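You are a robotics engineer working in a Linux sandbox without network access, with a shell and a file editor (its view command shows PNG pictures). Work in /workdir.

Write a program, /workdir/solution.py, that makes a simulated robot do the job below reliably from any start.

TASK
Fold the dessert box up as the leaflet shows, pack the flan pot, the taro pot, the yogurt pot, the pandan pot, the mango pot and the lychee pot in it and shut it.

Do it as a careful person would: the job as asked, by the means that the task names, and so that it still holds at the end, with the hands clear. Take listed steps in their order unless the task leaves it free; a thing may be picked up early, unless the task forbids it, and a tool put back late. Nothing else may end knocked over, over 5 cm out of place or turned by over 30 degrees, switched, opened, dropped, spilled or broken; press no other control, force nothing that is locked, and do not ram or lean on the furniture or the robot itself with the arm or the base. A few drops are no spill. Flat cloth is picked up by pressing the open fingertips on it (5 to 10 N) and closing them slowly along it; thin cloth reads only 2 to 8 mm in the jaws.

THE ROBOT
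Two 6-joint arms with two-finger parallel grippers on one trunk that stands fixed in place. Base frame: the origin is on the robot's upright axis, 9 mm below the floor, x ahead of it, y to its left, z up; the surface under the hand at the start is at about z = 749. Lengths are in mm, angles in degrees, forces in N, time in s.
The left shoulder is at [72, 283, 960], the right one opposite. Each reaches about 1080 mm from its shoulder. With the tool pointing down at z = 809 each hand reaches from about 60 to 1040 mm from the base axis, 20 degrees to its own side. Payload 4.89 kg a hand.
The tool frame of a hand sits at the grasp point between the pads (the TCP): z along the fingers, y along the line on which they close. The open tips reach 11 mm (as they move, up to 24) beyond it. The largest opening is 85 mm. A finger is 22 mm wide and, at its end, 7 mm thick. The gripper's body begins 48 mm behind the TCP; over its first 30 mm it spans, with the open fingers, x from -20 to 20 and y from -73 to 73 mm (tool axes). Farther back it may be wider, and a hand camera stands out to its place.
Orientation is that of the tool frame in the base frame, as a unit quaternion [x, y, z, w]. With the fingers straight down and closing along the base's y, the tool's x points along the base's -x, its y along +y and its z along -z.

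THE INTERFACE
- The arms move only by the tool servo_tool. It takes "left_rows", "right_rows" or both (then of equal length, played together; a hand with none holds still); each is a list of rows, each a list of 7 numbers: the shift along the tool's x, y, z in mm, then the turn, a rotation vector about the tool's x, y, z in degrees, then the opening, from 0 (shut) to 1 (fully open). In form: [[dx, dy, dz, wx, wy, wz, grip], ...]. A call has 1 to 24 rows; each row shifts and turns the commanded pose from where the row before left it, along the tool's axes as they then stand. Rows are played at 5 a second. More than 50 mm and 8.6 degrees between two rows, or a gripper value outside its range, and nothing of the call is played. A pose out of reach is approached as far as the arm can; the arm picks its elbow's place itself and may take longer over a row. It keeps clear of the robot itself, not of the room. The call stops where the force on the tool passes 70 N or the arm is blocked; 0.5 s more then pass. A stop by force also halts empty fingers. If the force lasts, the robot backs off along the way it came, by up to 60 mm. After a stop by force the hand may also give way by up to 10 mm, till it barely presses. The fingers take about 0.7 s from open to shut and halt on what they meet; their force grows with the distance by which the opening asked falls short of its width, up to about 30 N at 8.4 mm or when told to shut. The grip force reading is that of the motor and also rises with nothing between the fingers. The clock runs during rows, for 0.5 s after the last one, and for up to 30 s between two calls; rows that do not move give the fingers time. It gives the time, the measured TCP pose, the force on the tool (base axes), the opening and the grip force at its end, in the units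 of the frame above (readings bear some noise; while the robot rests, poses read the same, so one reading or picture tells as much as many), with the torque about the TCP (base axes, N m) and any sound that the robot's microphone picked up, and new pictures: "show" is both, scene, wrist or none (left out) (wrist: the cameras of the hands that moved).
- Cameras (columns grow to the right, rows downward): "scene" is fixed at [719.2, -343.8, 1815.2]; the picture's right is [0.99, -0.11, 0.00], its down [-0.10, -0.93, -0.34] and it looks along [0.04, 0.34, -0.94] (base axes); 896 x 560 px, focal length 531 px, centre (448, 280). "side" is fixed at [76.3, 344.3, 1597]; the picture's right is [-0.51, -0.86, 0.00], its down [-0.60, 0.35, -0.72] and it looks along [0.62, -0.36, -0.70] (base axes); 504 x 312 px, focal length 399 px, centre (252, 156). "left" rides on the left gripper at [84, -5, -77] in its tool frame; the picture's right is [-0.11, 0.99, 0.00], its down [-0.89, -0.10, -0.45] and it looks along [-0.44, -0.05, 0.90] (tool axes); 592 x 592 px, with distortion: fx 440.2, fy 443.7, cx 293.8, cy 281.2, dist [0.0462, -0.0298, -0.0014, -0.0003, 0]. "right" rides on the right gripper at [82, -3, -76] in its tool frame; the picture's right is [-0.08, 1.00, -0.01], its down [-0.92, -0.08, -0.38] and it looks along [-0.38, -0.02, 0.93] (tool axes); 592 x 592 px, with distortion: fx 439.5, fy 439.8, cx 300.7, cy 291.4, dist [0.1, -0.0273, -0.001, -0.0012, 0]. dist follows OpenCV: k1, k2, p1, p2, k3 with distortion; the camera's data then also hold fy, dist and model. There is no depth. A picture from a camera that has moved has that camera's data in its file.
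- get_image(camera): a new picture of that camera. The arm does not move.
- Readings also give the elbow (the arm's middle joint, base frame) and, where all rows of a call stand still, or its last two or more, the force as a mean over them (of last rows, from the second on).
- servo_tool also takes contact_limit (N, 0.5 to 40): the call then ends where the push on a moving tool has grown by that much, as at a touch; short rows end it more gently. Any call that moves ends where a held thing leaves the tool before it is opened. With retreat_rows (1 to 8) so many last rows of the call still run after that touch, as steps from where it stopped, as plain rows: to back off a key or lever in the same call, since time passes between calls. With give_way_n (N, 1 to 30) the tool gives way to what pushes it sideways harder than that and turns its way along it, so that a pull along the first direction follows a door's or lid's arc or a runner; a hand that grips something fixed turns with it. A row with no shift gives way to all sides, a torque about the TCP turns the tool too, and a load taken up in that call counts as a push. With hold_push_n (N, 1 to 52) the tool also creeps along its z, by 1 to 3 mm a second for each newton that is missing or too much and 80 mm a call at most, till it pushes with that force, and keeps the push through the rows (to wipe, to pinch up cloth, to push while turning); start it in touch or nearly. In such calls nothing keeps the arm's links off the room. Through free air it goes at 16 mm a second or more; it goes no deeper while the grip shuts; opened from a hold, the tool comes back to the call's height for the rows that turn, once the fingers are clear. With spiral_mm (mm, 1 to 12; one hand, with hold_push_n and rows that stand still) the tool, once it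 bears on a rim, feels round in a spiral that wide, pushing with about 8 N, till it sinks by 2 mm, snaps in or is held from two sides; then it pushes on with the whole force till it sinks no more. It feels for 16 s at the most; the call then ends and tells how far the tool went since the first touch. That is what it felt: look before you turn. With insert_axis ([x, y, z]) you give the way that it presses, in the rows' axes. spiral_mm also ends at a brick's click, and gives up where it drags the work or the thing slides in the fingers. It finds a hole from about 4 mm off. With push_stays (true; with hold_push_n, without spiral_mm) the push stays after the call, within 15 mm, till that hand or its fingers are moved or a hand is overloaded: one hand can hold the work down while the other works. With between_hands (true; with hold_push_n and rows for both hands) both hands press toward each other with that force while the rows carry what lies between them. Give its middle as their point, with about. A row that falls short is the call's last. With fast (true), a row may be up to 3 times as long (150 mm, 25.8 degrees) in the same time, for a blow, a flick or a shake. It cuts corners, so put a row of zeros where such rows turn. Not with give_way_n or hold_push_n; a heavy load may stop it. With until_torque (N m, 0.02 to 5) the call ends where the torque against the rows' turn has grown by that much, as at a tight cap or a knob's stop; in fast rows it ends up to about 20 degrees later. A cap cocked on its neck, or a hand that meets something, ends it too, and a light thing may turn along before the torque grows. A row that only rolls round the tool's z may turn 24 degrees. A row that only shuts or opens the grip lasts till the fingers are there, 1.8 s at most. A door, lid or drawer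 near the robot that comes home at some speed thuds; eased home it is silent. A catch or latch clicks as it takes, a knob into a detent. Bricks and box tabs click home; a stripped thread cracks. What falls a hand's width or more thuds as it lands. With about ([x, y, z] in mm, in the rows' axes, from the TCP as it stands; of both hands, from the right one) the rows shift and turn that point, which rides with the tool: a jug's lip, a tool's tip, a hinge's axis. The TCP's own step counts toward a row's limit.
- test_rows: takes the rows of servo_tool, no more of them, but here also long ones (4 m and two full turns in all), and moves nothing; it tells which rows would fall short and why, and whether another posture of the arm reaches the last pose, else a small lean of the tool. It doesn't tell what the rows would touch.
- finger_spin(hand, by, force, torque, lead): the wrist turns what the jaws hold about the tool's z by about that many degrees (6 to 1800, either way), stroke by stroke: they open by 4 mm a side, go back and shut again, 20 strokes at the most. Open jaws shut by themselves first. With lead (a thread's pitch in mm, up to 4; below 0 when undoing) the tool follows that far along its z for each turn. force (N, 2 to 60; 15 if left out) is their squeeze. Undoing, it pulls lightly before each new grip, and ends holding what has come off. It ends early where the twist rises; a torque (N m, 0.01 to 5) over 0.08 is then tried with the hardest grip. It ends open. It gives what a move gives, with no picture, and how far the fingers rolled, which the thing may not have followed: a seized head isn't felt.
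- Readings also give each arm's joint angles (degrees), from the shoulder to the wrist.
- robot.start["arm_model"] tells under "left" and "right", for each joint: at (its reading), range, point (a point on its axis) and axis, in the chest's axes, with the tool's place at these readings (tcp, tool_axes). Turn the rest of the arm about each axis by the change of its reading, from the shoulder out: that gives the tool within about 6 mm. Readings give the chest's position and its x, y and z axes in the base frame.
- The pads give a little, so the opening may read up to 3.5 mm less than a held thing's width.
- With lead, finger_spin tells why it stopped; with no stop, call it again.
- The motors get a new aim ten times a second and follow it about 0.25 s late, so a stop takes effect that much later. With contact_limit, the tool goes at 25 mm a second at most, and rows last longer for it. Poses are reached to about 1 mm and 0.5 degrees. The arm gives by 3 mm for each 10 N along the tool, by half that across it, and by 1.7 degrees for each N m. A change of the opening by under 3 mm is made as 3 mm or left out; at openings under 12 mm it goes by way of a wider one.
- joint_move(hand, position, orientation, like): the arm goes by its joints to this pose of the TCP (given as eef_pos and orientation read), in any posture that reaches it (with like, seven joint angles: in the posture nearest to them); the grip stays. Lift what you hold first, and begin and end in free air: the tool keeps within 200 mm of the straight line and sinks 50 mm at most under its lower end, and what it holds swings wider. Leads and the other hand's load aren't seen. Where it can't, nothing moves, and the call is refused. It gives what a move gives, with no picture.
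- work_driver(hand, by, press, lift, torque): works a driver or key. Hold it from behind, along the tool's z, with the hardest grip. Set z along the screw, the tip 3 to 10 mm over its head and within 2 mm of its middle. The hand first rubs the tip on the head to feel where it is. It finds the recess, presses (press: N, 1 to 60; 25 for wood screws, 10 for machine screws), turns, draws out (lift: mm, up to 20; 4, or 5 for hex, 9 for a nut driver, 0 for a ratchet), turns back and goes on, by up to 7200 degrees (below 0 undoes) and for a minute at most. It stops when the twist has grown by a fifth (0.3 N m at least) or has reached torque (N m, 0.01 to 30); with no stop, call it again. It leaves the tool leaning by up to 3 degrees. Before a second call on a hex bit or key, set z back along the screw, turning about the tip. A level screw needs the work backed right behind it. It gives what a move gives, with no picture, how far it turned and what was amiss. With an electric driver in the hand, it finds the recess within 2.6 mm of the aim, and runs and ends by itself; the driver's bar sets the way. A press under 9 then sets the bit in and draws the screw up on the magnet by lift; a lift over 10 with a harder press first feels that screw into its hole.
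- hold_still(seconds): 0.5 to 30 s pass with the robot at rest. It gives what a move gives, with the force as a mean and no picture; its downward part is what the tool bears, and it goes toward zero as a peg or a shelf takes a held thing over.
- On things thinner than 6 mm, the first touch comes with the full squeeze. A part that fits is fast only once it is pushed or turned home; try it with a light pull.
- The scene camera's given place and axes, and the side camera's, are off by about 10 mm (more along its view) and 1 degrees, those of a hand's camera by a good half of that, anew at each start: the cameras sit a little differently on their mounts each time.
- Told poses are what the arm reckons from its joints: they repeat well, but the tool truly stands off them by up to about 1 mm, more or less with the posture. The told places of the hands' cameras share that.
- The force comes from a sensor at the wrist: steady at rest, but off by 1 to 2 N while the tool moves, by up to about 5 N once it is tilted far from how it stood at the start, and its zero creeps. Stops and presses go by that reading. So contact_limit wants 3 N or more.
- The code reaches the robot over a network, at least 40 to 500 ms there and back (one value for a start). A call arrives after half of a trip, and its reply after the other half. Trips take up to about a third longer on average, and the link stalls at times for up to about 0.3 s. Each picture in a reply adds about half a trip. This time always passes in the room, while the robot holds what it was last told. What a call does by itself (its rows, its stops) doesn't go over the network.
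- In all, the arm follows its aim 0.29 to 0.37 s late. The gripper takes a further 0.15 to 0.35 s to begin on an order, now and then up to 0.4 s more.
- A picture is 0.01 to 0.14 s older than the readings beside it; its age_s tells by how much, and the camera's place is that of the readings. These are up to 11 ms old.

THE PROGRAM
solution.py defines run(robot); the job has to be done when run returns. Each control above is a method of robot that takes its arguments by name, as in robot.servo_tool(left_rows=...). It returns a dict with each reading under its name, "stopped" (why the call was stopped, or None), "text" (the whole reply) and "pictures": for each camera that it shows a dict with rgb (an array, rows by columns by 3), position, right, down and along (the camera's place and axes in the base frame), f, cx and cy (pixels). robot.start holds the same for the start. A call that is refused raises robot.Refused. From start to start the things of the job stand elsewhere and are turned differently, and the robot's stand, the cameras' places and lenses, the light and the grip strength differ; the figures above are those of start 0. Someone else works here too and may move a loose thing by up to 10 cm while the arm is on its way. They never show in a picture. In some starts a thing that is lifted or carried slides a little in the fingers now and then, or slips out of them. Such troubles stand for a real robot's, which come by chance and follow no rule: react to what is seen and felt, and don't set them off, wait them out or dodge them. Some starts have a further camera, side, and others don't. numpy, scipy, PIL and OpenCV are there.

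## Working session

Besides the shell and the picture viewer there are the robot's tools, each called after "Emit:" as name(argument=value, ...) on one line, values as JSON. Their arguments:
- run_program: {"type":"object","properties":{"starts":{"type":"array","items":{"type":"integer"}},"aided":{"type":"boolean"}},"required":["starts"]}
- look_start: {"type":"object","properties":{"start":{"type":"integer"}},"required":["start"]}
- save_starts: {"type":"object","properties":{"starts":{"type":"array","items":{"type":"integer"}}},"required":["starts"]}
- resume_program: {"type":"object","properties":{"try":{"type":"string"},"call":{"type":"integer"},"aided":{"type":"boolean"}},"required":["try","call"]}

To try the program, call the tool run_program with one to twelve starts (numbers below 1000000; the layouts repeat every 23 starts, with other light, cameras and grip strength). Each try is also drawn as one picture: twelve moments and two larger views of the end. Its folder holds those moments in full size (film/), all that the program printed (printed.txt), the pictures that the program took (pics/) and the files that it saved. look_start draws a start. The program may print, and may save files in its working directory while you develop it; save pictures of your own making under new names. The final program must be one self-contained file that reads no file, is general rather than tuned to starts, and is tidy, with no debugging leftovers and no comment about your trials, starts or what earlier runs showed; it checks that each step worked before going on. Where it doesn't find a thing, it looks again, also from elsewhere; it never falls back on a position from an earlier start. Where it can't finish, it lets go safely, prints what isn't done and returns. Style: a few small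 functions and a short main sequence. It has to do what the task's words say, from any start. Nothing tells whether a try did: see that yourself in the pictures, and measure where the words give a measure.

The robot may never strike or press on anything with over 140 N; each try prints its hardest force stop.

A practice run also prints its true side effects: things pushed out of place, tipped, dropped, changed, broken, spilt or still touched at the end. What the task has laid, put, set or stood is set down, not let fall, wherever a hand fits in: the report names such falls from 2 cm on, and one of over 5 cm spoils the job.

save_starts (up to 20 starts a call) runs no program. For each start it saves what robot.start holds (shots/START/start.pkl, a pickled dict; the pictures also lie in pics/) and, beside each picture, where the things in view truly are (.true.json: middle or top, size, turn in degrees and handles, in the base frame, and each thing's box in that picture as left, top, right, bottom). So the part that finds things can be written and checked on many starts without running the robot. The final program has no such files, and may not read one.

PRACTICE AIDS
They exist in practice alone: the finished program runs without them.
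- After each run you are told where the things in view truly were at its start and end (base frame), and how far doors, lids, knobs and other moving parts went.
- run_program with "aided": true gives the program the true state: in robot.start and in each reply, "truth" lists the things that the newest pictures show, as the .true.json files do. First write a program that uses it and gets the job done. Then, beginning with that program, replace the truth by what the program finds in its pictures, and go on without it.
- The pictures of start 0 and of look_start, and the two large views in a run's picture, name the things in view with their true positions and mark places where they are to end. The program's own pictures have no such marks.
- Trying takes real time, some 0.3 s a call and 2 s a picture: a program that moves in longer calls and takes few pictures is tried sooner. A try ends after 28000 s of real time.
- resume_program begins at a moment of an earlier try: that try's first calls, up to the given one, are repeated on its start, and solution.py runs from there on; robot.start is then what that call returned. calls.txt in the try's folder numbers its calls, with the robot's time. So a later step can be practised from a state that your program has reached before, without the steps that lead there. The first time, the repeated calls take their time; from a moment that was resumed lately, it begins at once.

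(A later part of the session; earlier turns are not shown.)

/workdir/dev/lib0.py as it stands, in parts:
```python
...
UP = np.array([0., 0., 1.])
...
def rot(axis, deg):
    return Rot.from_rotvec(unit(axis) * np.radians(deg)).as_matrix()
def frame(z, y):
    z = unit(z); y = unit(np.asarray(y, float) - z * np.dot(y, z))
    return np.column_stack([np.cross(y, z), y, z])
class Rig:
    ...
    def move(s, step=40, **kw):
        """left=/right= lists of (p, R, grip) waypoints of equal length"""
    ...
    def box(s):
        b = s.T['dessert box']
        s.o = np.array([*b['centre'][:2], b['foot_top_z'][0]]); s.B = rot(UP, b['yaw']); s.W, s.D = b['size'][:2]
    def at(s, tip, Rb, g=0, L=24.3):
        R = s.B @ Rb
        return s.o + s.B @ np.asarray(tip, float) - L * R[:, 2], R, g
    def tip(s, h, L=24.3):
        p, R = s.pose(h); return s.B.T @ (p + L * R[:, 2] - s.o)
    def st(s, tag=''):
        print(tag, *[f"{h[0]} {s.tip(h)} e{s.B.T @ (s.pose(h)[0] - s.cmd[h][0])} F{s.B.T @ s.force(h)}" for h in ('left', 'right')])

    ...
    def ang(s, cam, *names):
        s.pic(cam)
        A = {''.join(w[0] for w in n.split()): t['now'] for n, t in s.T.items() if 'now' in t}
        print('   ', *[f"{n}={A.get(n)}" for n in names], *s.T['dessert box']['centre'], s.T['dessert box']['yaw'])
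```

Emit:
run_program(starts=[0], aided=true)

```text
start 0: the program ran to its end; ended at 87 s after 40 calls; force stops 0; side effects: flan box is still touched; picture: runs/005_start0/film.png
truly, at the start (base frame, mm): dessert box middle [788.0, 56.0, 751.0], turned -161.0 degrees; flan pot middle [696.0, -315.0, 761.0], turned 79.0 degrees; dessert box inside top [789.0, 54.0, 752.0], turned -161.0 degrees; taro pot middle [584.0, 251.0, 761.0], turned 36.0 degrees; yogurt pot middle [782.0, 470.0, 761.0], turned -134.0 degrees; pandan pot middle [647.0, 366.0, 761.0], turned -178.0 degrees; mango pot middle [830.0, -280.0, 761.0], turned 77.0 degrees; lychee pot middle [931.0, -278.0, 761.0], turned 177.0 degrees; dessert box right lid wing middle [737.0, -171.0, 751.0], turned to 0.0 degrees (shut 90.0, open 0.0); dessert box right back ear middle [695.0, -81.0, 751.0], turned to 0.0 degrees (shut 90.0, open 0.0); dessert box lid middle [850.0, -129.0, 751.0], turned to -0.0 degrees (shut 90.0, open 0.0); dessert box lid flap middle [879.0, -215.0, 751.0], turned to 0.0 degrees (shut 90.0, open 0.0); dessert box right side middle [663.0, 13.0, 751.0], turned to 0.0 degrees (shut 90.0, open 0.0); dessert box back wall middle [820.0, -39.0, 751.0], turned to -0.0 degrees (shut 90.0, open 0.0); dessert box inner wall middle [738.0, 206.0, 751.0], turned to -0.0 degrees (shut 90.0, open 0.0); dessert box wall top middle [747.0, 178.0, 751.0], turned to -0.0 degrees (shut 90.0, open 0.0)
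truly, at the end (base frame, mm): dessert box middle [796.0, 50.0, 751.0], turned -161.0 degrees; flan pot middle [696.0, -315.0, 761.0], turned 79.0 degrees; dessert box inside top [796.0, 49.0, 752.0], turned -161.0 degrees; taro pot middle [584.0, 251.0, 761.0], turned 36.0 degrees; yogurt pot middle [782.0, 470.0, 761.0], turned -134.0 degrees; pandan pot middle [647.0, 366.0, 761.0], turned -178.0 degrees; mango pot middle [832.0, -284.0, 761.0], turned 74.0 degrees; lychee pot middle [931.0, -278.0, 761.0], turned 177.0 degrees; dessert box right side middle [670.0, 8.0, 751.0], turned to 1.0 degrees (shut 90.0, open 0.0); dessert box front wall middle [764.0, 145.0, 751.0], turned to 0.0 degrees (shut 90.0, open 0.0); dessert box wall top middle [754.0, 173.0, 751.0], turned to -0.0 degrees (shut 90.0, open 0.0); dessert box right back ear middle [702.0, -86.0, 751.0], turned to 0.0 degrees (shut 90.0, open 0.0); dessert box inner wall middle [745.0, 200.0, 751.0], turned to -0.0 degrees (shut 90.0, open 0.0); dessert box right front ear middle [638.0, 105.0, 751.0], turned to 0.0 degrees (shut 90.0, open 0.0); dessert box back wall middle [828.0, -45.0, 751.0], turned to 0.0 degrees (shut 90.0, open 0.0); dessert box left side middle [921.0, 93.0, 751.0], turned to 0.0 degrees (shut 90.0, open 0.0)
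truly, parts that move: dessert box right lid wing turns from 90 (shut) to 0 (open) degrees: 0 at the start, 0 to 0 on the way, 0 at the end; dessert box right back ear turns from 90 (shut) to 0 (open) degrees: 0 at the start, 0 to 0 on the way, 0 at the end; dessert box lid turns from 90 (shut) to 0 (open) degrees: -0 at the start, -0 to -0 on the way, -0 at the end; dessert box lid flap turns from 90 (shut) to 0 (open) degrees: 0 at the start, 0 to 0 on the way, 0 at the end; dessert box right side turns from 90 (shut) to 0 (open) degrees: 0 at the start, 0 to 2.6 on the way, 1 at the end; dessert box back wall turns from 90 (shut) to 0 (open) degrees: -0 at the start, -0 to -0 on the way, 0 at the end; dessert box inner wall turns from 90 (shut) to 0 (open) degrees: -0 at the start, -0 to -0 on the way, -0 at the end; dessert box wall top turns from 90 (shut) to 0 (open) degrees: -0 at the start, -0 to -0 on the way, -0 at the end
  2.4] e[1.2 0.4 0.1] F[ 2.7 -0.2  1.2]
 l [ -4.  -23.2   6.8] e[-1.1  1.5 -0.2] F[ 1.4 -4.7 26.9] r [163.7  10.6   2.6] e[0.8 0.6 0.3] F[2.9 0.5 0.9]
5 l [ -4.  -23.1   6.8] e[-1.   1.6 -0.2] F[ 1.2 -5.  27.1] r [163.5  10.1   6.7] e[ 0.7  0.  -0. ] F[ 2.1  0.8 -0.8]
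    rs=2.6 rfe=0.0 795.0 51.0 751.0 -161.0
15 l [ -4.  -23.1   6.8] e[-1.1  1.7 -0.2] F[ 1.3 -4.7 26.7] r [161.5   9.7  15.8] e[ 0.4 -0.4  0.4] F[ 0.2 -0.1 -0.3]
    rs=1.0 rfe=0.0 795.0 51.0 751.0 -161.0
30 l [ -4.  -23.1   6.8] e[-1.1  1.7 -0.2] F[ 1.2 -4.3 26.7] r [156.1  10.5  26.7] e[ 0.1  0.5 -0.9] F[ 0.3 -0.1  1. ]
    rs=1.0 rfe=0.0 795.0 51.0 751.0 -161.0
45 l [ -4.1 -23.    6.8] e[-1.2  1.8 -0.2] F[ 1.2 -4.1 26.5] r [147.9  10.4  37.6] e[-0.1  0.3 -0.5] F[ 0.5 -0.5  0.2]
    rs=1.0 rfe=0.0 795.0 51.0 751.0 -161.0
20 l [ -4.1 -22.9   6.8] e[-1.2  1.8 -0.2] F[ 1.1 -4.  26.7] r [125.5  10.3  29.5] e[-0.4  0.3 -0.5] F[ 0.3 -0.1  0.8]
    rs=1.0 rfe=0.0 795.0 51.0 751.0 -161.0
20 l [ -4.1 -22.9   6.8] e[-1.2  1.8 -0.2] F[ 1.1 -3.9 26.2] r [165.7  10.5  19.9] e[-0.2  0.5 -0.1] F[-0.3  0.1  1.3]
    rs=1.0 rfe=0.0 795.0 51.0 751.0 -161.0
11 l [ -4.2 -22.8   6.8] e[-1.2  1.9 -0.2] F[ 0.3 -3.7 26.8] r [116.6  10.2  29.8] e[-0.4  0.2 -0.2] F[-0.1  0.3  0.5]
    rs=1.0 rfe=0.0 795.0 51.0 751.0 -161.0
11 l [ -4.2 -22.8   6.8] e[-1.2  1.9 -0.2] F[ 0.8 -3.3 26.3] r [165.   10.5  19.8] e[-0.9  0.4 -0.2] F[-0.2 -0.   1. ]
    rs=1.0 rfe=0.0 795.0 51.0 751.0 -161.0
0 l [ -4.2 -22.7   6.8] e[-1.3  2.  -0.2] F[ 0.4 -3.4 26.5] r [105.2  10.7  29.7] e[-0.7  0.7 -0.3] F[-0.5 -0.2  0.8]
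    rs=1.0 rfe=0.0 795.0 51.0 751.0 -161.0
0 l [ -4.2 -22.7   6.8] e[-1.3  2.  -0.2] F[ 0.4 -3.3 26.5] r [165.4  10.5  18.9] e[-0.5  0.5 -1.1] F[-0.7 -0.2  0.6]
    rs=1.0 rfe=0.0 795.0 51.0 751.0 -161.0
-11 l [ -4.3 -22.5   6.8] e[-1.4  2.2 -0.2] F[ 0.  -2.7 26.2] r [94.2 10.2 29.5] e[-0.8  0.2 -0.5] F[-0.2 -0.2  1.1]
    rs=1.0 rfe=0.0 795.0 51.0 751.0 -161.0
-11 l [ -4.3 -22.5   6.8] e[-1.4  2.2 -0.2] F[ 0.  -3.  26.3] r [165.4  10.4  19.6] e[-0.5  0.4 -0.4] F[-0.9 -0.1  0.7]
    rs=1.0 rfe=0.0 795.0 51.0 751.0 -161.0
-22 l [ -4.4 -22.5   6.7] e[-1.5  2.2 -0.3] F[-0.  -2.5 26.6] r [83.9 10.5 28.9] e[-0.   0.5 -1.1] F[-0.3  0.1  1.1]
    rs=1.0 rfe=0.0 795.0 51.0 751.0 -161.0
-22 l [ -4.4 -22.4   6.7] e[-1.4  2.3 -0.3] F[ 1.  -3.4 27.1] r [165.5  10.6  19.1] e[-0.4  0.5 -0.9] F[-0.1 -0.3  0.6]
    rs=1.0 rfe=0.0 795.0 51.0 751.0 -161.0
    rs=1.0 rfe=0.0 795.0 50.0 751.0 -161.0
    rs=1.0 rfe=0.0 796.0 50.0 751.0 -161.0
```

```bash
cd /workdir; head -10 runs/005_start0/printed.txt
cat > dev/e2.py <<'E'
def run(robot):
    g = Rig(robot); g.box(); W, D = g.W, g.D; H = 51.7
    RL = frame([-0.3, 0.5, -0.85], [0, -1, 0]); RR = frame([0, 0, -1], [0, -1, 0])
    g.move(left=[g.at([0, -30, 60], RL)], right=[g.at([W/2 + H + 18, 10, 60], RR)])
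    g.move(left=[g.at([0, -30, 14], RL)], right=[g.at([W/2 + H + 18, 10, 6], RR)])
    g.move(right=[g.at([W/2 + H + 18, 10, -4], RR)], step=1, contact_limit=3); g.st()
    z = g.tip('right')[2] + 0.3
    g.move(left=[g.at([0, -30, 0], RL)], step=2, contact_limit=4)
    g.move(left=[(g.cmd['left'][0] - 12 * UP,)], step=3); g.st()
    g.move(right=[g.at([W/2 + H + 18, 10, z], RR)])
    for c in (1, 0, -1, -2, -3, -4):
        g.move(right=[g.at([W/2 + H + 11 + c, 10, z], RR)], step=2); g.st(c)
    arc = lambda a: g.at([W/2 + 11 + (H - 4) * np.cos(np.radians(a)), 10, z + (H - 6) * np.sin(np.radians(a))], RR)
    for a in (5, 15, 30, 45):
        g.move(right=[arc(b) for b in np.linspace(max(0, a - 10), a, 3)]); g.st(a)
        g.ang('right','rs','rfe')
    for xx in (20, 11, 0, -11, -22):
        g.move(right=[g.at([W/2 + 45, 10, 30], RR), g.at([W/2 + xx, 10, 30], RR)], step=5); g.st(xx)
        g.ang('right','rs','rfe')
        g.move(right=[g.at([W/2 + 65, 10, 20], RR)], step=10)
        g.ang('right','rs','rfe')
    robot.hold_still(seconds=10); g.ang('right','rs','rfe')
    robot.hold_still(seconds=20); g.ang('right','rs','rfe')
E
cat dev/lib0.py dev/e2.py > solution.py
```

```text
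 l [  0.5 -29.5  14.2] e[0.4 0.5 0.3] F[-3.   2.3  1.7] r [175.6  10.   10.2] e[-0.  -0.1  0.2] F[-0.1 -0.1  0.7]
STOP stopped in row 7 (left hand): the force on the tool changed by as much as w
 l [  0.6 -29.8   8.1] e[0. 0. 0.] F[-3.2  2.9  3.5] r [175.7  10.1  10.3] e[0.  0.  0.3] F[ 0.3 -0.6  0.9]
 l [ -2.9 -24.8   6.9] e[0. 0. 0.] F[ 1.6 -4.2 21.6] r [175.9  10.   11. ] e[ 0.3 -0.1  1. ] F[ 0.6 -0.2  0.5]
STOP stopped in row 11 (right hand): the force on the tool changed by as much as
 l [ -3.5 -24.    6.7] e[-0.6  0.8 -0.2] F[ 1.7 -4.8 25.1] r [176.    9.8   1.6] e[0. 0. 0.] F[-0.4 -0.2  2.8]
 l [ -3.5 -24.    6.7] e[-0.6  0.8 -0.2] F[ 1.5 -4.6 25. ] r [175.7  10.1   2. ] e[ 0.   0.  -0.3] F[-0.2 -0.5  1. ]
 l [ -3.8 -23.5   6.8] e[-0.8  1.2 -0.2] F[ 1.4 -4.7 26.3] r [163.9  10.5   2.4] e[1.2 0.4 0.1] F[ 2.7 -0.2  1.2]
 l [ -4.  -23.2   6.8] e[-1.1  1.5 -0.2] F[ 1.4 -4.7 26.9] r [163.7  10.6   2.6] e[0.8 0.6 0.3] F[2.9 0.5 0.9]
5 l [ -4.  -23.1   6.8] e[-1.   1.6 -0.2] F[ 1.2 -5.  27.1] r [163.5  10.1   6.7] e[ 0.7  0.  -0. ] F[ 2.1  0.8 -0.8]
```

Emit:
run_program(starts=[0], aided=true)

```text
start 0: the program ran to its end; ended at 88 s after 44 calls; force stops 0; side effects: flan box is still touched; picture: runs/006_start0/film.png
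truly, at the start (base frame, mm): dessert box middle [788.0, 56.0, 751.0], turned -161.0 degrees; flan pot middle [696.0, -315.0, 761.0], turned 79.0 degrees; dessert box inside top [789.0, 54.0, 752.0], turned -161.0 degrees; taro pot middle [584.0, 251.0, 761.0], turned 36.0 degrees; yogurt pot middle [782.0, 470.0, 761.0], turned -134.0 degrees; pandan pot middle [647.0, 366.0, 761.0], turned -178.0 degrees; mango pot middle [830.0, -280.0, 761.0], turned 77.0 degrees; lychee pot middle [931.0, -278.0, 761.0], turned 177.0 degrees; dessert box right lid wing middle [737.0, -171.0, 751.0], turned to 0.0 degrees (shut 90.0, open 0.0); dessert box right back ear middle [695.0, -81.0, 751.0], turned to 0.0 degrees (shut 90.0, open 0.0); dessert box lid middle [850.0, -129.0, 751.0], turned to -0.0 degrees (shut 90.0, open 0.0); dessert box lid flap middle [879.0, -215.0, 751.0], turned to 0.0 degrees (shut 90.0, open 0.0); dessert box right side middle [663.0, 13.0, 751.0], turned to 0.0 degrees (shut 90.0, open 0.0); dessert box back wall middle [820.0, -39.0, 751.0], turned to -0.0 degrees (shut 90.0, open 0.0); dessert box inner wall middle [738.0, 206.0, 751.0], turned to -0.0 degrees (shut 90.0, open 0.0); dessert box wall top middle [747.0, 178.0, 751.0], turned to -0.0 degrees (shut 90.0, open 0.0)
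truly, at the end (base frame, mm): dessert box middle [789.0, 56.0, 751.0], turned -161.0 degrees; flan pot middle [696.0, -315.0, 761.0], turned 79.0 degrees; dessert box inside top [790.0, 54.0, 752.0], turned -161.0 degrees; taro pot middle [584.0, 251.0, 761.0], turned 36.0 degrees; yogurt pot middle [782.0, 470.0, 761.0], turned -134.0 degrees; pandan pot middle [647.0, 366.0, 761.0], turned -178.0 degrees; mango pot middle [830.0, -280.0, 761.0], turned 77.0 degrees; lychee pot middle [931.0, -278.0, 761.0], turned 177.0 degrees; dessert box right side middle [664.0, 13.0, 751.0], turned to 0.0 degrees (shut 90.0, open 0.0); dessert box front wall middle [757.0, 151.0, 751.0], turned to 0.0 degrees (shut 90.0, open 0.0); dessert box wall top middle [748.0, 178.0, 751.0], turned to -0.0 degrees (shut 90.0, open 0.0); dessert box right back ear middle [696.0, -81.0, 751.0], turned to 0.0 degrees (shut 90.0, open 0.0); dessert box inner wall middle [738.0, 206.0, 751.0], turned to -0.0 degrees (shut 90.0, open 0.0); dessert box right front ear middle [631.0, 110.0, 751.0], turned to 0.0 degrees (shut 90.0, open 0.0); dessert box back wall middle [822.0, -39.0, 751.0], turned to 0.0 degrees (shut 90.0, open 0.0); dessert box left side middle [915.0, 98.0, 751.0], turned to 0.0 degrees (shut 90.0, open 0.0)
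truly, parts that move: dessert box right lid wing turns from 90 (shut) to 0 (open) degrees: 0 at the start, 0 to 0 on the way, 0 at the end; dessert box right back ear turns from 90 (shut) to 0 (open) degrees: 0 at the start, 0 to 0 on the way, 0 at the end; dessert box lid turns from 90 (shut) to 0 (open) degrees: -0 at the start, -0 to -0 on the way, -0 at the end; dessert box lid flap turns from 90 (shut) to 0 (open) degrees: 0 at the start, 0 to 0 on the way, 0 at the end; dessert box right side turns from 90 (shut) to 0 (open) degrees: 0 at the start, 0 to 2.8 on the way, 0 at the end; dessert box back wall turns from 90 (shut) to 0 (open) degrees: -0 at the start, -0 to -0 on the way, 0 at the end; dessert box inner wall turns from 90 (shut) to 0 (open) degrees: -0 at the start, -0 to -0 on the way, -0 at the end; dessert box wall top turns from 90 (shut) to 0 (open) degrees: -0 at the start, -0 to -0 on the way, -0 at the end
] r [176.    9.7   1.3] e[ 0.4 -0.1  0.4] F[ 0.2 -0.2  0.2]
1 l [  0.8 -29.5   7. ] e[ 0.  -0.2 10.5] F[-0.4  0.4 22.7] r [170.   10.    1.1] e[ 0.3  0.1 -0.1] F[-0.2  0.1  0.3]
0 l [  0.8 -29.5   7. ] e[ 0.  -0.2 10.5] F[-0.2  0.6 22.9] r [169.6  10.3   1.4] e[0.9 0.3 0.2] F[ 0.1 -0.4  0.2]
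-1 l [  0.8 -29.5   7. ] e[ 0.  -0.2 10.5] F[-0.3  0.7 23.1] r [168.1  10.1   1.6] e[0.5 0.1 0.4] F[0.4 0.1 0.8]
-2 l [  0.8 -29.5   7. ] e[ 0.  -0.2 10.5] F[-0.5  0.8 22.8] r [168.1  10.    1.4] e[1.3 0.  0.2] F[2.2 1.2 0.1]
-3 l [  0.8 -29.5   7. ] e[ 0.  -0.2 10.5] F[-0.5  0.8 22.8] r [168.   10.    1.5] e[ 2.2 -0.   0.3] F[5.4 1.1 0.8]
-4 l [  0.3 -29.5   7. ] e[-0.4 -0.3 10.5] F[-1.7  0.8 22.7] r [167.6   9.9   1.3] e[ 2.7 -0.   0.1] F[6.8 0.7 1.1]
5 l [  0.1 -29.4   6.9] e[-0.6 -0.1 10.4] F[-1.9  1.1 22.6] r [167.3  10.1   4. ] e[ 2.7  0.  -1.2] F[ 4.7  1.1 -0.5]
    rs=2.8 rfe=0.0 789.0 56.0 751.0 -161.0
15 l [  0.1 -29.4   6.9] e[-0.6 -0.1 10.4] F[-1.9  1.2 22.7] r [163.7  10.2  12.9] e[ 0.6  0.1 -0.1] F[ 0.7 -0.1 -0.4]
    rs=-0.0 rfe=0.0 789.0 56.0 751.0 -161.0
30 l [  0.1 -29.4   6.9] e[-0.6 -0.1 10.4] F[-1.9  1.1 23. ] r [158.5  10.1  23.8] e[ 0.2  0.  -0.3] F[ 0.7 -0.1  0.1]
    rs=-0.0 rfe=0.0 789.0 56.0 751.0 -161.0
45 l [  0.1 -29.4   6.9] e[-0.6 -0.1 10.4] F[-1.8  1.  23.2] r [151.3   9.8  33.6] e[ 0.6 -0.2  0.1] F[ 0.9  0.  -0.3]
    rs=0.0 rfe=0.0 789.0 56.0 751.0 -161.0
20 l [  0.  -29.3   6.9] e[-0.7 -0.1 10.4] F[-1.8  1.  22.9] r [126.4  10.3  30.4] e[0.4 0.3 0.4] F[ 0.6  0.3 -0.1]
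    rs=0.0 rfe=0.0 789.0 56.0 751.0 -161.0
    rs=0.0 rfe=0.0 789.0 56.0 751.0 -161.0
11 l [  0.  -29.3   6.9] e[-0.7 -0.1 10.4] F[-2.   1.1 22.9] r [117.4  10.2  30.3] e[0.4 0.1 0.3] F[ 0.3 -0.2 -0.1]
    rs=0.0 rfe=0.0 789.0 56.0 751.0 -161.0
    rs=0.0 rfe=0.0 789.0 56.0 751.0 -161.0
0 l [  0.  -29.3   6.9] e[-0.7 -0.1 10.4] F[-1.9  1.1 22.9] r [105.8  10.   29.8] e[-0.2 -0.  -0.2] F[-0.1 -0.3  0.2]
    rs=0.0 rfe=0.0 789.0 56.0 751.0 -161.0
    rs=0.0 rfe=0.0 789.0 56.0 751.0 -161.0
-11 l [  0.  -29.2   6.9] e[-0.6  0.  10.4] F[-1.9  1.4 22.9] r [94.5 10.1 30.3] e[-0.5  0.1  0.3] F[-0.1 -0.4  0.1]
    rs=0.0 rfe=0.0 789.0 56.0 751.0 -161.0
    rs=0.0 rfe=0.0 789.0 56.0 751.0 -161.0
-22 l [ -0.  -29.2   6.9] e[-0.7  0.  10.4] F[-2.3  1.4 23.1] r [83.5 10.2 29.9] e[-0.5  0.2 -0.1] F[-0.1  0.3  0. ]
    rs=0.0 rfe=0.0 789.0 56.0 751.0 -161.0
    rs=0.0 rfe=0.0 789.0 56.0 751.0 -161.0
    rs=0.0 rfe=0.0 789.0 56.0 751.0 -161.0
    rs=0.0 rfe=0.0 789.0 56.0 751.0 -161.0
```

```bash
cd /workdir; cat >> dev/lib0.py <<'E'
_log = open('log.txt', 'w')
def print(*a):
    _log.write(' '.join(map(str, a)) + '\n'); _log.flush()
E
cat > dev/e2.py <<'E'
def run(robot):
    g = Rig(robot); g.box(); W, D = g.W, g.D; H = 51.7
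    RL = frame([-0.3, 0.6, -0.75], [-1, 0, 0])
    g.move(left=[g.at([-20, -50, 60], RL)], right=[g.at([W/2 + H + 18, 10, 60], frame([0, 0, -1], [0, -1, 0]))])
    g.move(left=[g.at([-20, -50, 20], RL)])
    g.move(left=[g.at([-20, -50, 0], RL)], step=2, contact_limit=4)
    g.move(left=[(g.cmd['left'][0] - 16 * UP,)], step=3); g.st()
    for name, yax, grip, off, tilt, comp in [('xface', [0,-1,0], 0, [-11,0,24.3], 0, 7),
                      ('outer', [1,0,0], 0, [0,-7,24.3], 0, 5), ('outer', [1,0,0], 0, [0,-7,24.3], 5, 5),
                      ('inner', [1,0,0], 1, [0,42.5,11], 4, 5), ('inner', [1,0,0], 1, [0,42.5,11], 12, 5)]:
        print('---', name, tilt, comp)
        RR = rot([0,1,0], tilt) @ frame([0, 0, -1], yax)
        P = lambda x, z: g.at(np.array([x, 20, z]) - RR @ off, RR, grip, 0)
        E = W/2 + H + (g.B.T @ (np.array(g.T['dessert box']['centre']) - g.o))[0]
        g.move(right=[P(E + 6, 70), P(E + 6, 70), P(E + 6, 70), P(E + 6, 8)])
        g.move(right=[P(E + 6, -1)], step=3); g.st()
        z = g.tip('right', 0)[2] + (RR @ off)[2]; print('z', z)
        g.move(right=[P(E + 6, z + .1), P(E - comp, z + .1)], step=3); g.st()
        arc = lambda a: P(E - H + (H - comp) * np.cos(np.radians(a)), z + (H - comp) * np.sin(np.radians(a)))
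        for a in (10, 20, 30):
            g.move(right=[arc(b) for b in np.linspace(a - 10, a, 4)[1:]]); g.st(a)
            g.ang('right','rs','rfe')
        g.move(right=[P(E + 20, 30), P(E + 20, 70)]); g.ang('right','rs','rfe')
        if g.T['right side']['now'] > 1:
            R0 = frame([0, 0, -1], yax)
            g.move(right=[g.at([E - 12, 20, 70], R0)]*4 + [g.at([E - 12, 20, 4], R0), g.at([E - 12, 20, 70], R0)], step=15); g.ang('right','rs','rfe')
E
cat dev/lib0.py dev/e2.py > solution.py
```

```text
(no output)
```

Emit:
run_program(starts=[0], aided=true)

```text
start 0: the program ran to its end; ended at 92 s after 69 calls; force stops 0; side effects: flan box is still touched; picture: runs/007_start0/film.png
truly, at the start (base frame, mm): dessert box middle [788.0, 56.0, 751.0], turned -161.0 degrees; flan pot middle [696.0, -315.0, 761.0], turned 79.0 degrees; dessert box inside top [789.0, 54.0, 752.0], turned -161.0 degrees; taro pot middle [584.0, 251.0, 761.0], turned 36.0 degrees; yogurt pot middle [782.0, 470.0, 761.0], turned -134.0 degrees; pandan pot middle [647.0, 366.0, 761.0], turned -178.0 degrees; mango pot middle [830.0, -280.0, 761.0], turned 77.0 degrees; lychee pot middle [931.0, -278.0, 761.0], turned 177.0 degrees; dessert box right lid wing middle [737.0, -171.0, 751.0], turned to 0.0 degrees (shut 90.0, open 0.0); dessert box right back ear middle [695.0, -81.0, 751.0], turned to 0.0 degrees (shut 90.0, open 0.0); dessert box lid middle [850.0, -129.0, 751.0], turned to -0.0 degrees (shut 90.0, open 0.0); dessert box lid flap middle [879.0, -215.0, 751.0], turned to 0.0 degrees (shut 90.0, open 0.0); dessert box right side middle [663.0, 13.0, 751.0], turned to 0.0 degrees (shut 90.0, open 0.0); dessert box back wall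 middle [820.0, -39.0, 751.0], turned to -0.0 degrees (shut 90.0, open 0.0); dessert box inner wall middle [738.0, 206.0, 751.0], turned to -0.0 degrees (shut 90.0, open 0.0); dessert box wall top middle [747.0, 178.0, 751.0], turned to -0.0 degrees (shut 90.0, open 0.0)
truly, at the end (base frame, mm): dessert box middle [793.0, 57.0, 751.0], turned -160.0 degrees; flan pot middle [696.0, -315.0, 761.0], turned 79.0 degrees; dessert box inside top [793.0, 56.0, 752.0], turned -160.0 degrees; taro pot middle [584.0, 251.0, 761.0], turned 36.0 degrees; yogurt pot middle [782.0, 470.0, 761.0], turned -134.0 degrees; pandan pot middle [647.0, 366.0, 761.0], turned -178.0 degrees; mango pot middle [830.0, -280.0, 761.0], turned 77.0 degrees; lychee pot middle [931.0, -278.0, 761.0], turned 177.0 degrees; dessert box front wall middle [759.0, 152.0, 751.0], turned to 0.1 degrees (shut 90.0, open 0.0); dessert box wall top middle [749.0, 179.0, 751.0], turned to -0.0 degrees (shut 90.0, open 0.0); dessert box right side middle [669.0, 13.0, 756.0], turned to 11.0 degrees (shut 90.0, open 0.0); dessert box inner wall middle [739.0, 206.0, 751.0], turned to -0.0 degrees (shut 90.0, open 0.0); dessert box right back ear middle [703.0, -81.0, 756.0], turned to 0.0 degrees (shut 90.0, open 0.0); dessert box left front ear middle [882.0, 199.0, 751.0], turned to 0.0 degrees (shut 90.0, open 0.0); dessert box left side middle [917.0, 102.0, 751.0], turned to 0.0 degrees (shut 90.0, open 0.0); dessert box right front ear middle [634.0, 109.0, 756.0], turned to 0.0 degrees (shut 90.0, open 0.0)
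truly, parts that move: dessert box right lid wing turns from 90 (shut) to 0 (open) degrees: 0 at the start, 0 to 0 on the way, 0 at the end; dessert box right back ear turns from 90 (shut) to 0 (open) degrees: 0 at the start, 0 to 0 on the way, 0 at the end; dessert box lid turns from 90 (shut) to 0 (open) degrees: -0 at the start, -0 to -0 on the way, -0 at the end; dessert box lid flap turns from 90 (shut) to 0 (open) degrees: 0 at the start, 0 to 0 on the way, 0 at the end; dessert box right side turns from 90 (shut) to 0 (open) degrees: 0 at the start, 0 to 34.2 on the way, 11 at the end; dessert box back wall turns from 90 (shut) to 0 (open) degrees: -0 at the start, -0 to -0 on the way, 0 at the end; dessert box inner wall turns from 90 (shut) to 0 (open) degrees: -0 at the start, -0 to -0 on the way, -0 at the end; dessert box wall top turns from 90 (shut) to 0 (open) degrees: -0 at the start, -0 to -0 on the way, -0 at the end
```

```bash
cd /workdir; cat $(ls -d runs/* | tail -1)/log.txt
```

```text
STOP stopped in row 8 (left hand): the force on the tool changed by as much as w
 l [-19.2 -49.3   9.5] e[ 0.4 -0.4 14.7] F[ 1.2  1.3 30.9] r [176.6  10.1  60.5] e[0.9 0.1 0.5] F[0.8 0.2 0.4]
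--- xface 0 7
 l [-19.2 -49.3   9.5] e[ 0.4 -0.4 14.7] F[ 0.8  1.3 30.7] r [175.7  20.3   0.6] e[1.  0.3 1.6] F[-0.6  0.8  2.8]
z 0.5999999999999837
 l [-20.2 -49.5   9.7] e[-0.5 -0.7 14.8] F[-1.5  0.8 31.7] r [166.5  20.5   0.9] e[4.5 0.5 0.2] F[11.3  1.5  2.2]
10 l [-20.6 -49.6   9.7] e[-0.9 -0.8 14.8] F[-2.2  0.7 31.6] r [165.7  20.9   6.2] e[ 4.3  0.8 -2.2] F[10.1  3.4 -0.5]
    rs=5.7 rfe=0.0 790.0 56.0 751.0 -161.0
20 l [-21.3 -49.5   9.5] e[-1.6 -0.6 14.6] F[-3.7  0.7 31.5] r [163.8  21.2  13.7] e[ 4.4  1.2 -2.2] F[11.   2.8 -1.8]
    rs=14.2 rfe=0.0 791.0 57.0 751.0 -161.0
30 l [-21.5 -49.5   9.5] e[-1.8 -0.6 14.6] F[-3.9  1.2 31.8] r [156.7  20.2  23.3] e[0.9 0.2 0.4] F[ 0.1 -0.3 -0.3]
    rs=3.2 rfe=0.0 791.0 57.0 751.0 -161.0
    rs=3.2 rfe=0.0 791.0 57.0 751.0 -161.0
    rs=3.2 rfe=0.0 791.0 57.0 751.0 -161.0
--- outer 0 5
 l [-21.5 -49.4   9.5] e[-1.8 -0.6 14.6] F[-3.8  1.3 31.5] r [167.8  19.9   0.4] e[ 0.3 -0.1  1.4] F[0.7 0.3 4.9]
z 0.40000000000005187
 l [-21.5 -49.4   9.5] e[-1.8 -0.6 14.6] F[-4.5  1.3 31.5] r [159.3  19.9   0.6] e[ 2.5 -0.1  0.1] F[9.1 1.3 3.5]
10 l [-21.5 -49.4   9.5] e[-1.9 -0.5 14.6] F[-3.9  1.3 31.5] r [158.2  19.9   7.3] e[ 2.2 -0.1 -1.2] F[ 5.4 -0.2 -0.8]
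    rs=10.3 rfe=0.0 791.0 57.0 751.0 -161.0
20 l [-21.5 -49.4   9.5] e[-1.9 -0.5 14.6] F[-4.3  1.3 31.6] r [156.6  20.   14.7] e[ 2.6  0.1 -1.7] F[ 5.8 -0.5 -1.8]
    rs=18.5 rfe=0.0 791.0 57.0 751.0 -161.0
30 l [-21.5 -49.4   9.5] e[-1.9 -0.5 14.6] F[-4.5  1.  31.6] r [153.5  20.1  21.9] e[ 2.9  0.1 -1.9] F[ 8.1  0.6 -0.4]
    rs=27.7 rfe=0.0 791.0 57.0 751.0 -161.0
    rs=8.0 rfe=0.0 791.0 57.0 751.0 -161.0
    rs=6.7 rfe=0.0 791.0 57.0 751.0 -161.0
--- outer 5 5
 l [-21.5 -49.4   9.5] e[-1.9 -0.5 14.6] F[-4.4  1.2 31.7] r [167.8  20.6   1. ] e[0.2 0.6 2.6] F[1.2 0.3 5.3]
z 1.6025590356042407
 l [-22.9 -49.8   9.6] e[-3.  -0.9 14.7] F[-8.   1.1 30.5] r [162.1  20.7   0.9] e[ 5.2  0.7 -0.2] F[16.5  2.9  3.9]
10 l [-22.9 -49.8   9.6] e[-3.  -0.9 14.7] F[-8.   1.2 30.9] r [160.7  20.7   7.9] e[ 4.6  0.7 -1.2] F[12.3  3.3  2.4]
    rs=14.4 rfe=0.0 793.0 57.0 751.0 -160.0
20 l [-23.  -49.8   9.6] e[-3.2 -0.9 14.7] F[-7.9  0.7 31. ] r [157.6  20.7  16.1] e[ 3.6  0.6 -0.9] F[9.4 3.9 0.7]
    rs=23.9 rfe=0.0 793.0 57.0 751.0 -160.0
30 l [-23.  -49.8   9.6] e[-3.2 -0.9 14.7] F[-7.8  1.1 31.2] r [153.8  20.5  23. ] e[ 3.3  0.5 -1.4] F[8.5 2.5 0.4]
    rs=32.7 rfe=0.0 793.0 57.0 751.0 -160.0
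    rs=10.9 rfe=0.0 793.0 57.0 751.0 -160.0
    rs=8.8 rfe=0.0 793.0 57.0 751.0 -160.0
--- inner 4 5
 l [-22.8 -49.7   9.6] e[-3.  -0.9 14.7] F[-7.4  0.9 31.2] r [116.   19.9  -9.7] e[ 0.5 -0.1  1.7] F[0.2 0.3 5. ]
z 0.6621453130166337
 l [-22.8 -49.7   9.6] e[-3.  -0.9 14.7] F[-7.7  1.2 30.9] r [107.2  19.8  -9.6] e[ 2.6 -0.2  0. ] F[ 8.  -0.1  2.1]
10 l [-22.8 -49.7   9.6] e[-3.  -0.9 14.7] F[-7.7  0.7 31.5] r [105.9  19.7  -2.6] e[ 2.2 -0.2 -1.1] F[5.1 0.6 0.2]
    rs=16.6 rfe=0.0 793.0 57.0 751.0 -160.0
20 l [-22.8 -49.7   9.6] e[-3.  -0.9 14.7] F[-7.4  1.1 31.4] r [103.4  19.8   5. ] e[ 1.8 -0.2 -1.4] F[ 4.  -1.1 -1.4]
    rs=25.5 rfe=0.0 793.0 57.0 751.0 -160.0
30 l [-22.8 -49.7   9.6] e[-3.  -0.9 14.7] F[-7.5  1.  31.5] r [99.9 19.8 11.3] e[ 1.7 -0.2 -2.5] F[ 3.4 -1.2 -2.1]
    rs=33.1 rfe=0.0 793.0 57.0 751.0 -160.0
    rs=12.8 rfe=0.0 793.0 57.0 751.0 -160.0
    rs=10.0 rfe=0.0 793.0 57.0 751.0 -160.0
--- inner 12 5
 l [-22.7 -49.7   9.6] e[-2.9 -0.8 14.7] F[-7.1  1.1 31.4] r [115.   19.8  -2.6] e[ 0.6 -0.2  2.6] F[ 1.6 -0.9  6.1]
z 1.6041295321734168
 l [-22.7 -49.7   9.6] e[-2.9 -0.8 14.7] F[-7.3  1.  31.5] r [105.   19.9  -2.5] e[ 1.6 -0.1 -0. ] F[ 1.8 -0.6  1.9]
10 l [-22.7 -49.7   9.6] e[-2.9 -0.8 14.7] F[-7.5  1.3 31.4] r [103.6  19.8   4.8] e[ 0.9 -0.2 -0.7] F[ 1.6 -1.  -1.5]
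    rs=18.4 rfe=0.0 793.0 57.0 751.0 -160.0
20 l [-22.7 -49.7   9.6] e[-2.9 -0.8 14.7] F[-6.9  0.9 31.6] r [101.2  20.1  12.6] e[ 0.8  0.1 -0.8] F[ 1.6 -0.8 -2.7]
    rs=26.5 rfe=0.0 793.0 57.0 751.0 -160.0
30 l [-22.7 -49.7   9.6] e[-2.9 -0.8 14.7] F[-6.6  1.  31.3] r [97.8 20.2 19.8] e[ 0.8  0.2 -1. ] F[ 2.6 -1.1 -2.5]
    rs=34.2 rfe=0.0 793.0 57.0 751.0 -160.0
    rs=13.8 rfe=0.0 793.0 57.0 751.0 -160.0
    rs=11.0 rfe=0.0 793.0 57.0 751.0 -160.0
```

```bash
cd /workdir; cat > dev/e2.py <<'E'
def run(robot):
    g = Rig(robot); g.box(); W, D = g.W, g.D; H = 51.7
    RL = frame([-0.3, 0.6, -0.75], [-1, 0, 0])
    RR = frame([0, 0, -1], [1,0,0]); off = [0,-7,24.3]
    P = lambda x, z: g.at(np.array([x, 20, z]) - RR @ off, RR, 0, 0)
    E = W/2 + H
    g.move(left=[g.at([-20, -60, 60], RL)], right=[P(E+6, 60)])
    g.move(left=[g.at([-20, -60, 20], RL)])
    g.move(left=[g.at([-20, -60, -5], RL)], step=3)
    z = .7; comp = 5
    g.move(right=[P(E + 6, 8)]); g.move(right=[P(E + 6, z), P(E - comp, z)], step=3); g.st()
    arc = lambda a, r, o=0: P(W/2 + r * np.cos(np.radians(a)) + o * np.sin(np.radians(a)), z + r * np.sin(np.radians(a)) - o * np.cos(np.radians(a)))
    g.move(right=[arc(b, H - comp) for b in range(5, 41, 5)]); g.st(40); g.ang('right','rs','rfe')
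    a0 = 40
    for a in (60, 90, 90, 120, 140, 160, 170, 178, 178):
        g.move(right=[arc(b, 42, 2) for b in np.linspace(a0, a, 2 + int(a - a0) // 10)]); g.st(a); g.ang('right','rs','rfe')
        a0 = max(20, a - 90)
        g.move(right=[arc(b, 42, 2) for b in np.linspace(a, a0, 7)]); g.ang('right','rs','rfe')
    robot.hold_still(seconds=10); g.ang('right','rs','rfe')
    robot.hold_still(seconds=30); g.ang('right','rs','rfe')
    g.move(right=[arc(b, 42, 2) for b in np.linspace(a0, a, 2 + int(a - a0) // 10)]); g.st(a); g.ang('right','rs','rfe')
    robot.hold_still(seconds=15); g.st(a)
    g.move(right=[arc(b, 42, 2) for b in np.linspace(a, a0, 7)]); g.ang('right','rs','rfe')
E
cat dev/lib0.py dev/e2.py > solution.py
```

```text
(no output)
```

Emit:
run_program(starts=[0], aided=true)

```text
start 0: the program ran to its end; ended at 129 s after 52 calls; force stops 0; side effects: flan box is still touched; picture: runs/008_start0/film.png
truly, at the start (base frame, mm): dessert box middle [788.0, 56.0, 751.0], turned -161.0 degrees; flan pot middle [696.0, -315.0, 761.0], turned 79.0 degrees; dessert box inside top [789.0, 54.0, 752.0], turned -161.0 degrees; taro pot middle [584.0, 251.0, 761.0], turned 36.0 degrees; yogurt pot middle [782.0, 470.0, 761.0], turned -134.0 degrees; pandan pot middle [647.0, 366.0, 761.0], turned -178.0 degrees; mango pot middle [830.0, -280.0, 761.0], turned 77.0 degrees; lychee pot middle [931.0, -278.0, 761.0], turned 177.0 degrees; dessert box right lid wing middle [737.0, -171.0, 751.0], turned to 0.0 degrees (shut 90.0, open 0.0); dessert box right back ear middle [695.0, -81.0, 751.0], turned to 0.0 degrees (shut 90.0, open 0.0); dessert box lid middle [850.0, -129.0, 751.0], turned to -0.0 degrees (shut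 90.0, open 0.0); dessert box lid flap middle [879.0, -215.0, 751.0], turned to 0.0 degrees (shut 90.0, open 0.0); dessert box right side middle [663.0, 13.0, 751.0], turned to 0.0 degrees (shut 90.0, open 0.0); dessert box back wall middle [820.0, -39.0, 751.0], turned to -0.0 degrees (shut 90.0, open 0.0); dessert box inner wall middle [738.0, 206.0, 751.0], turned to -0.0 degrees (shut 90.0, open 0.0); dessert box wall top middle [747.0, 178.0, 751.0], turned to -0.0 degrees (shut 90.0, open 0.0)
truly, at the end (base frame, mm): dessert box middle [790.0, 56.0, 751.0], turned -162.0 degrees; flan pot middle [696.0, -315.0, 761.0], turned 79.0 degrees; dessert box inside top [790.0, 54.0, 752.0], turned -162.0 degrees; taro pot middle [584.0, 251.0, 761.0], turned 36.0 degrees; yogurt pot middle [782.0, 470.0, 761.0], turned -134.0 degrees; pandan pot middle [647.0, 366.0, 761.0], turned -178.0 degrees; mango pot middle [830.0, -280.0, 761.0], turned 77.0 degrees; lychee pot middle [931.0, -278.0, 761.0], turned 177.0 degrees; dessert box front wall middle [758.0, 151.0, 751.0], turned to 0.0 degrees (shut 90.0, open 0.0); dessert box wall top middle [749.0, 179.0, 751.0], turned to -0.0 degrees (shut 90.0, open 0.0); dessert box right side middle [664.0, 14.0, 751.0], turned to 0.0 degrees (shut 90.0, open 0.0); dessert box inner wall middle [739.0, 206.0, 751.0], turned to -0.0 degrees (shut 90.0, open 0.0); dessert box right back ear middle [696.0, -81.0, 751.0], turned to 0.0 degrees (shut 90.0, open 0.0); dessert box left front ear middle [882.0, 195.0, 751.0], turned to 0.0 degrees (shut 90.0, open 0.0); dessert box right front ear middle [632.0, 111.0, 751.0], turned to 0.0 degrees (shut 90.0, open 0.0); dessert box left side middle [915.0, 98.0, 751.0], turned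 to 0.0 degrees (shut 90.0, open 0.0)
truly, parts that move: dessert box right lid wing turns from 90 (shut) to 0 (open) degrees: 0 at the start, 0 to 0 on the way, 0 at the end; dessert box right back ear turns from 90 (shut) to 0 (open) degrees: 0 at the start, 0 to 0 on the way, 0 at the end; dessert box lid turns from 90 (shut) to 0 (open) degrees: -0 at the start, -0 to -0 on the way, -0 at the end; dessert box lid flap turns from 90 (shut) to 0 (open) degrees: 0 at the start, 0 to 0 on the way, 0 at the end; dessert box right side turns from 90 (shut) to 0 (open) degrees: 0 at the start, 0 to 0 on the way, 0 at the end; dessert box back wall turns from 90 (shut) to 0 (open) degrees: -0 at the start, -0 to -0 on the way, -0 at the end; dessert box inner wall turns from 90 (shut) to 0 (open) degrees: -0 at the start, -0 to -0 on the way, -0 at the end; dessert box wall top turns from 90 (shut) to 0 (open) degrees: -0 at the start, -0 to -0 on the way, -0 at the end
```

```bash
cd /workdir; cat $(ls -d runs/* | tail -1)/log.txt
```

```text
 l [-19.5 -59.2   9.6] e[ 0.6  0.5 14.3] F[ 3.9  0.2 28.6] r [160.1  20.1   3.3] e[0.4 0.1 2.6] F[ 2.1 -0.2  3.5]
40 l [-19.6 -59.2   9.6] e[ 0.5  0.5 14.3] F[ 3.7  0.4 29.1] r [148.8  20.3  31.6] e[-0.1  0.3  0.9] F[-0.1  0.  -0.7]
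    rs=-0.0 rfe=0.0 788.0 56.0 751.0 -161.0
60 l [-19.6 -59.2   9.6] e[ 0.5  0.5 14.3] F[ 3.9  0.2 29.2] r [136.   20.   36.6] e[ 0.2 -0.1  0.5] F[ 0.5  0.  -0.3]
    rs=-0.0 rfe=0.0 789.0 56.0 751.0 -161.0
    rs=-0.0 rfe=0.0 789.0 56.0 751.0 -161.0
90 l [-19.9 -59.1   9.6] e[ 0.3  0.6 14.3] F[ 3.6  0.4 29.6] r [114.8  20.1  43.8] e[-0.3  0.1  1.1] F[ 0.5 -0.5  0. ]
    rs=-0.0 rfe=0.0 789.0 56.0 751.0 -161.0
    rs=0.0 rfe=0.0 789.0 56.0 751.0 -161.0
90 l [-20.  -59.1   9.6] e[ 0.2  0.6 14.3] F[ 3.2  0.8 29.1] r [115.1  20.4  43.7] e[-0.   0.4  1. ] F[ 0.4 -0.1 -0.6]
    rs=0.0 rfe=0.0 789.0 56.0 751.0 -161.0
    rs=0.0 rfe=0.0 789.0 56.0 751.0 -161.0
120 l [-20.  -59.1   9.6] e[ 0.2  0.6 14.3] F[ 2.8  0.5 29.3] r [94.2 20.1 38.5] e[0.4 0.  0.4] F[ 0.2 -0.2  0. ]
    rs=0.0 rfe=0.0 789.0 56.0 751.0 -161.0
    rs=0.0 rfe=0.0 789.0 56.0 751.0 -161.0
140 l [-20.1 -59.    9.6] e[ 0.1  0.7 14.3] F[ 1.7  1.9 28.9] r [82.1 20.2 29.9] e[-0.1  0.1  0.7] F[-0.1 -0.5  0. ]
    rs=0.0 rfe=0.0 789.0 56.0 751.0 -161.0
    rs=0.0 rfe=0.0 789.0 56.0 751.0 -161.0
160 l [-20.2 -59.    9.6] e[ 0.   0.7 14.3] F[ 1.1  1.9 29.3] r [73.9 20.1 18.2] e[-0.4  0.   1.3] F[-0.2 -0.7  0. ]
    rs=0.0 rfe=0.0 789.0 56.0 751.0 -161.0
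    rs=0.0 rfe=0.0 789.0 56.0 751.0 -161.0
170 l [-20.2 -59.    9.6] e[ 0.   0.7 14.3] F[ 0.9  1.9 29.1] r [71.9 19.7 11.6] e[-0.2 -0.3  1.6] F[-0.2 -0.3  0.2]
    rs=0.0 rfe=0.0 789.0 56.0 751.0 -161.0
    rs=0.0 rfe=0.0 789.0 56.0 751.0 -161.0
178 l [-20.3 -59.    9.6] e[-0.1  0.7 14.3] F[ 0.5  2.1 29.1] r [70.6 20.3  4.7] e[-0.6  0.2  0.5] F[-0.2 -0.3  0.8]
    rs=0.0 rfe=0.0 789.0 56.0 751.0 -161.0
    rs=0.0 rfe=0.0 789.0 56.0 751.0 -161.0
178 l [-20.4 -58.9   9.6] e[-0.1  0.8 14.3] F[ 0.4  2.  29.1] r [70.3 20.5  4.9] e[-0.9  0.5  0.7] F[-0.4  0.   1. ]
    rs=0.0 rfe=0.0 789.0 56.0 751.0 -161.0
    rs=0.0 rfe=0.0 789.0 56.0 751.0 -161.0
    rs=0.0 rfe=0.0 789.0 56.0 751.0 -161.0
    rs=0.0 rfe=0.0 790.0 56.0 751.0 -162.0
178 l [-20.9 -58.8   9.7] e[-0.7  0.8 14.3] F[-0.8  2.4 28.9] r [70.8 19.7  5. ] e[-0.3 -0.4  0.8] F[-0.4 -1.   0.9]
    rs=0.0 rfe=0.0 790.0 56.0 751.0 -162.0
178 l [-20.9 -58.8   9.7] e[-0.7  0.8 14.3] F[-0.8  2.4 28.9] r [70.8 19.7  5. ] e[-0.3 -0.4  0.8] F[-0.4 -1.   0.9]
    rs=0.0 rfe=0.0 790.0 56.0 751.0 -162.0
```

```bash
cd /workdir; python3 - <<'E'
s=open('dev/e2.py').read()
s=s.replace("RR = frame([0, 0, -1], [1,0,0])","RR = rot([0,1,0], 6) @ frame([0, 0, -1], [1,0,0])")
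s=s.replace("g.move(right=[P(E + 6, z), P(E - comp, z)], step=3); g.st()","g.move(right=[P(E + 6, -1), P(E - comp + 1, -.5)], step=3); g.st()")
s=s.replace("    a0 = 40\n","    a0 = 40\n    if g.T['right side']['now'] < 20: return\n")
s=s.replace("(60, 90, 90, 120, 140, 160, 170, 178, 178)","(60, 90, 120, 120, 140, 160, 175)")
s=s.replace("    robot.hold_still(seconds=10); g.ang('right','rs','rfe')\n","").replace("seconds=30","seconds=20").replace("seconds=15","seconds=8")
open('dev/e2.py','w').write(s)
E
cat dev/lib0.py dev/e2.py > solution.py
```

```text
(no output)
```

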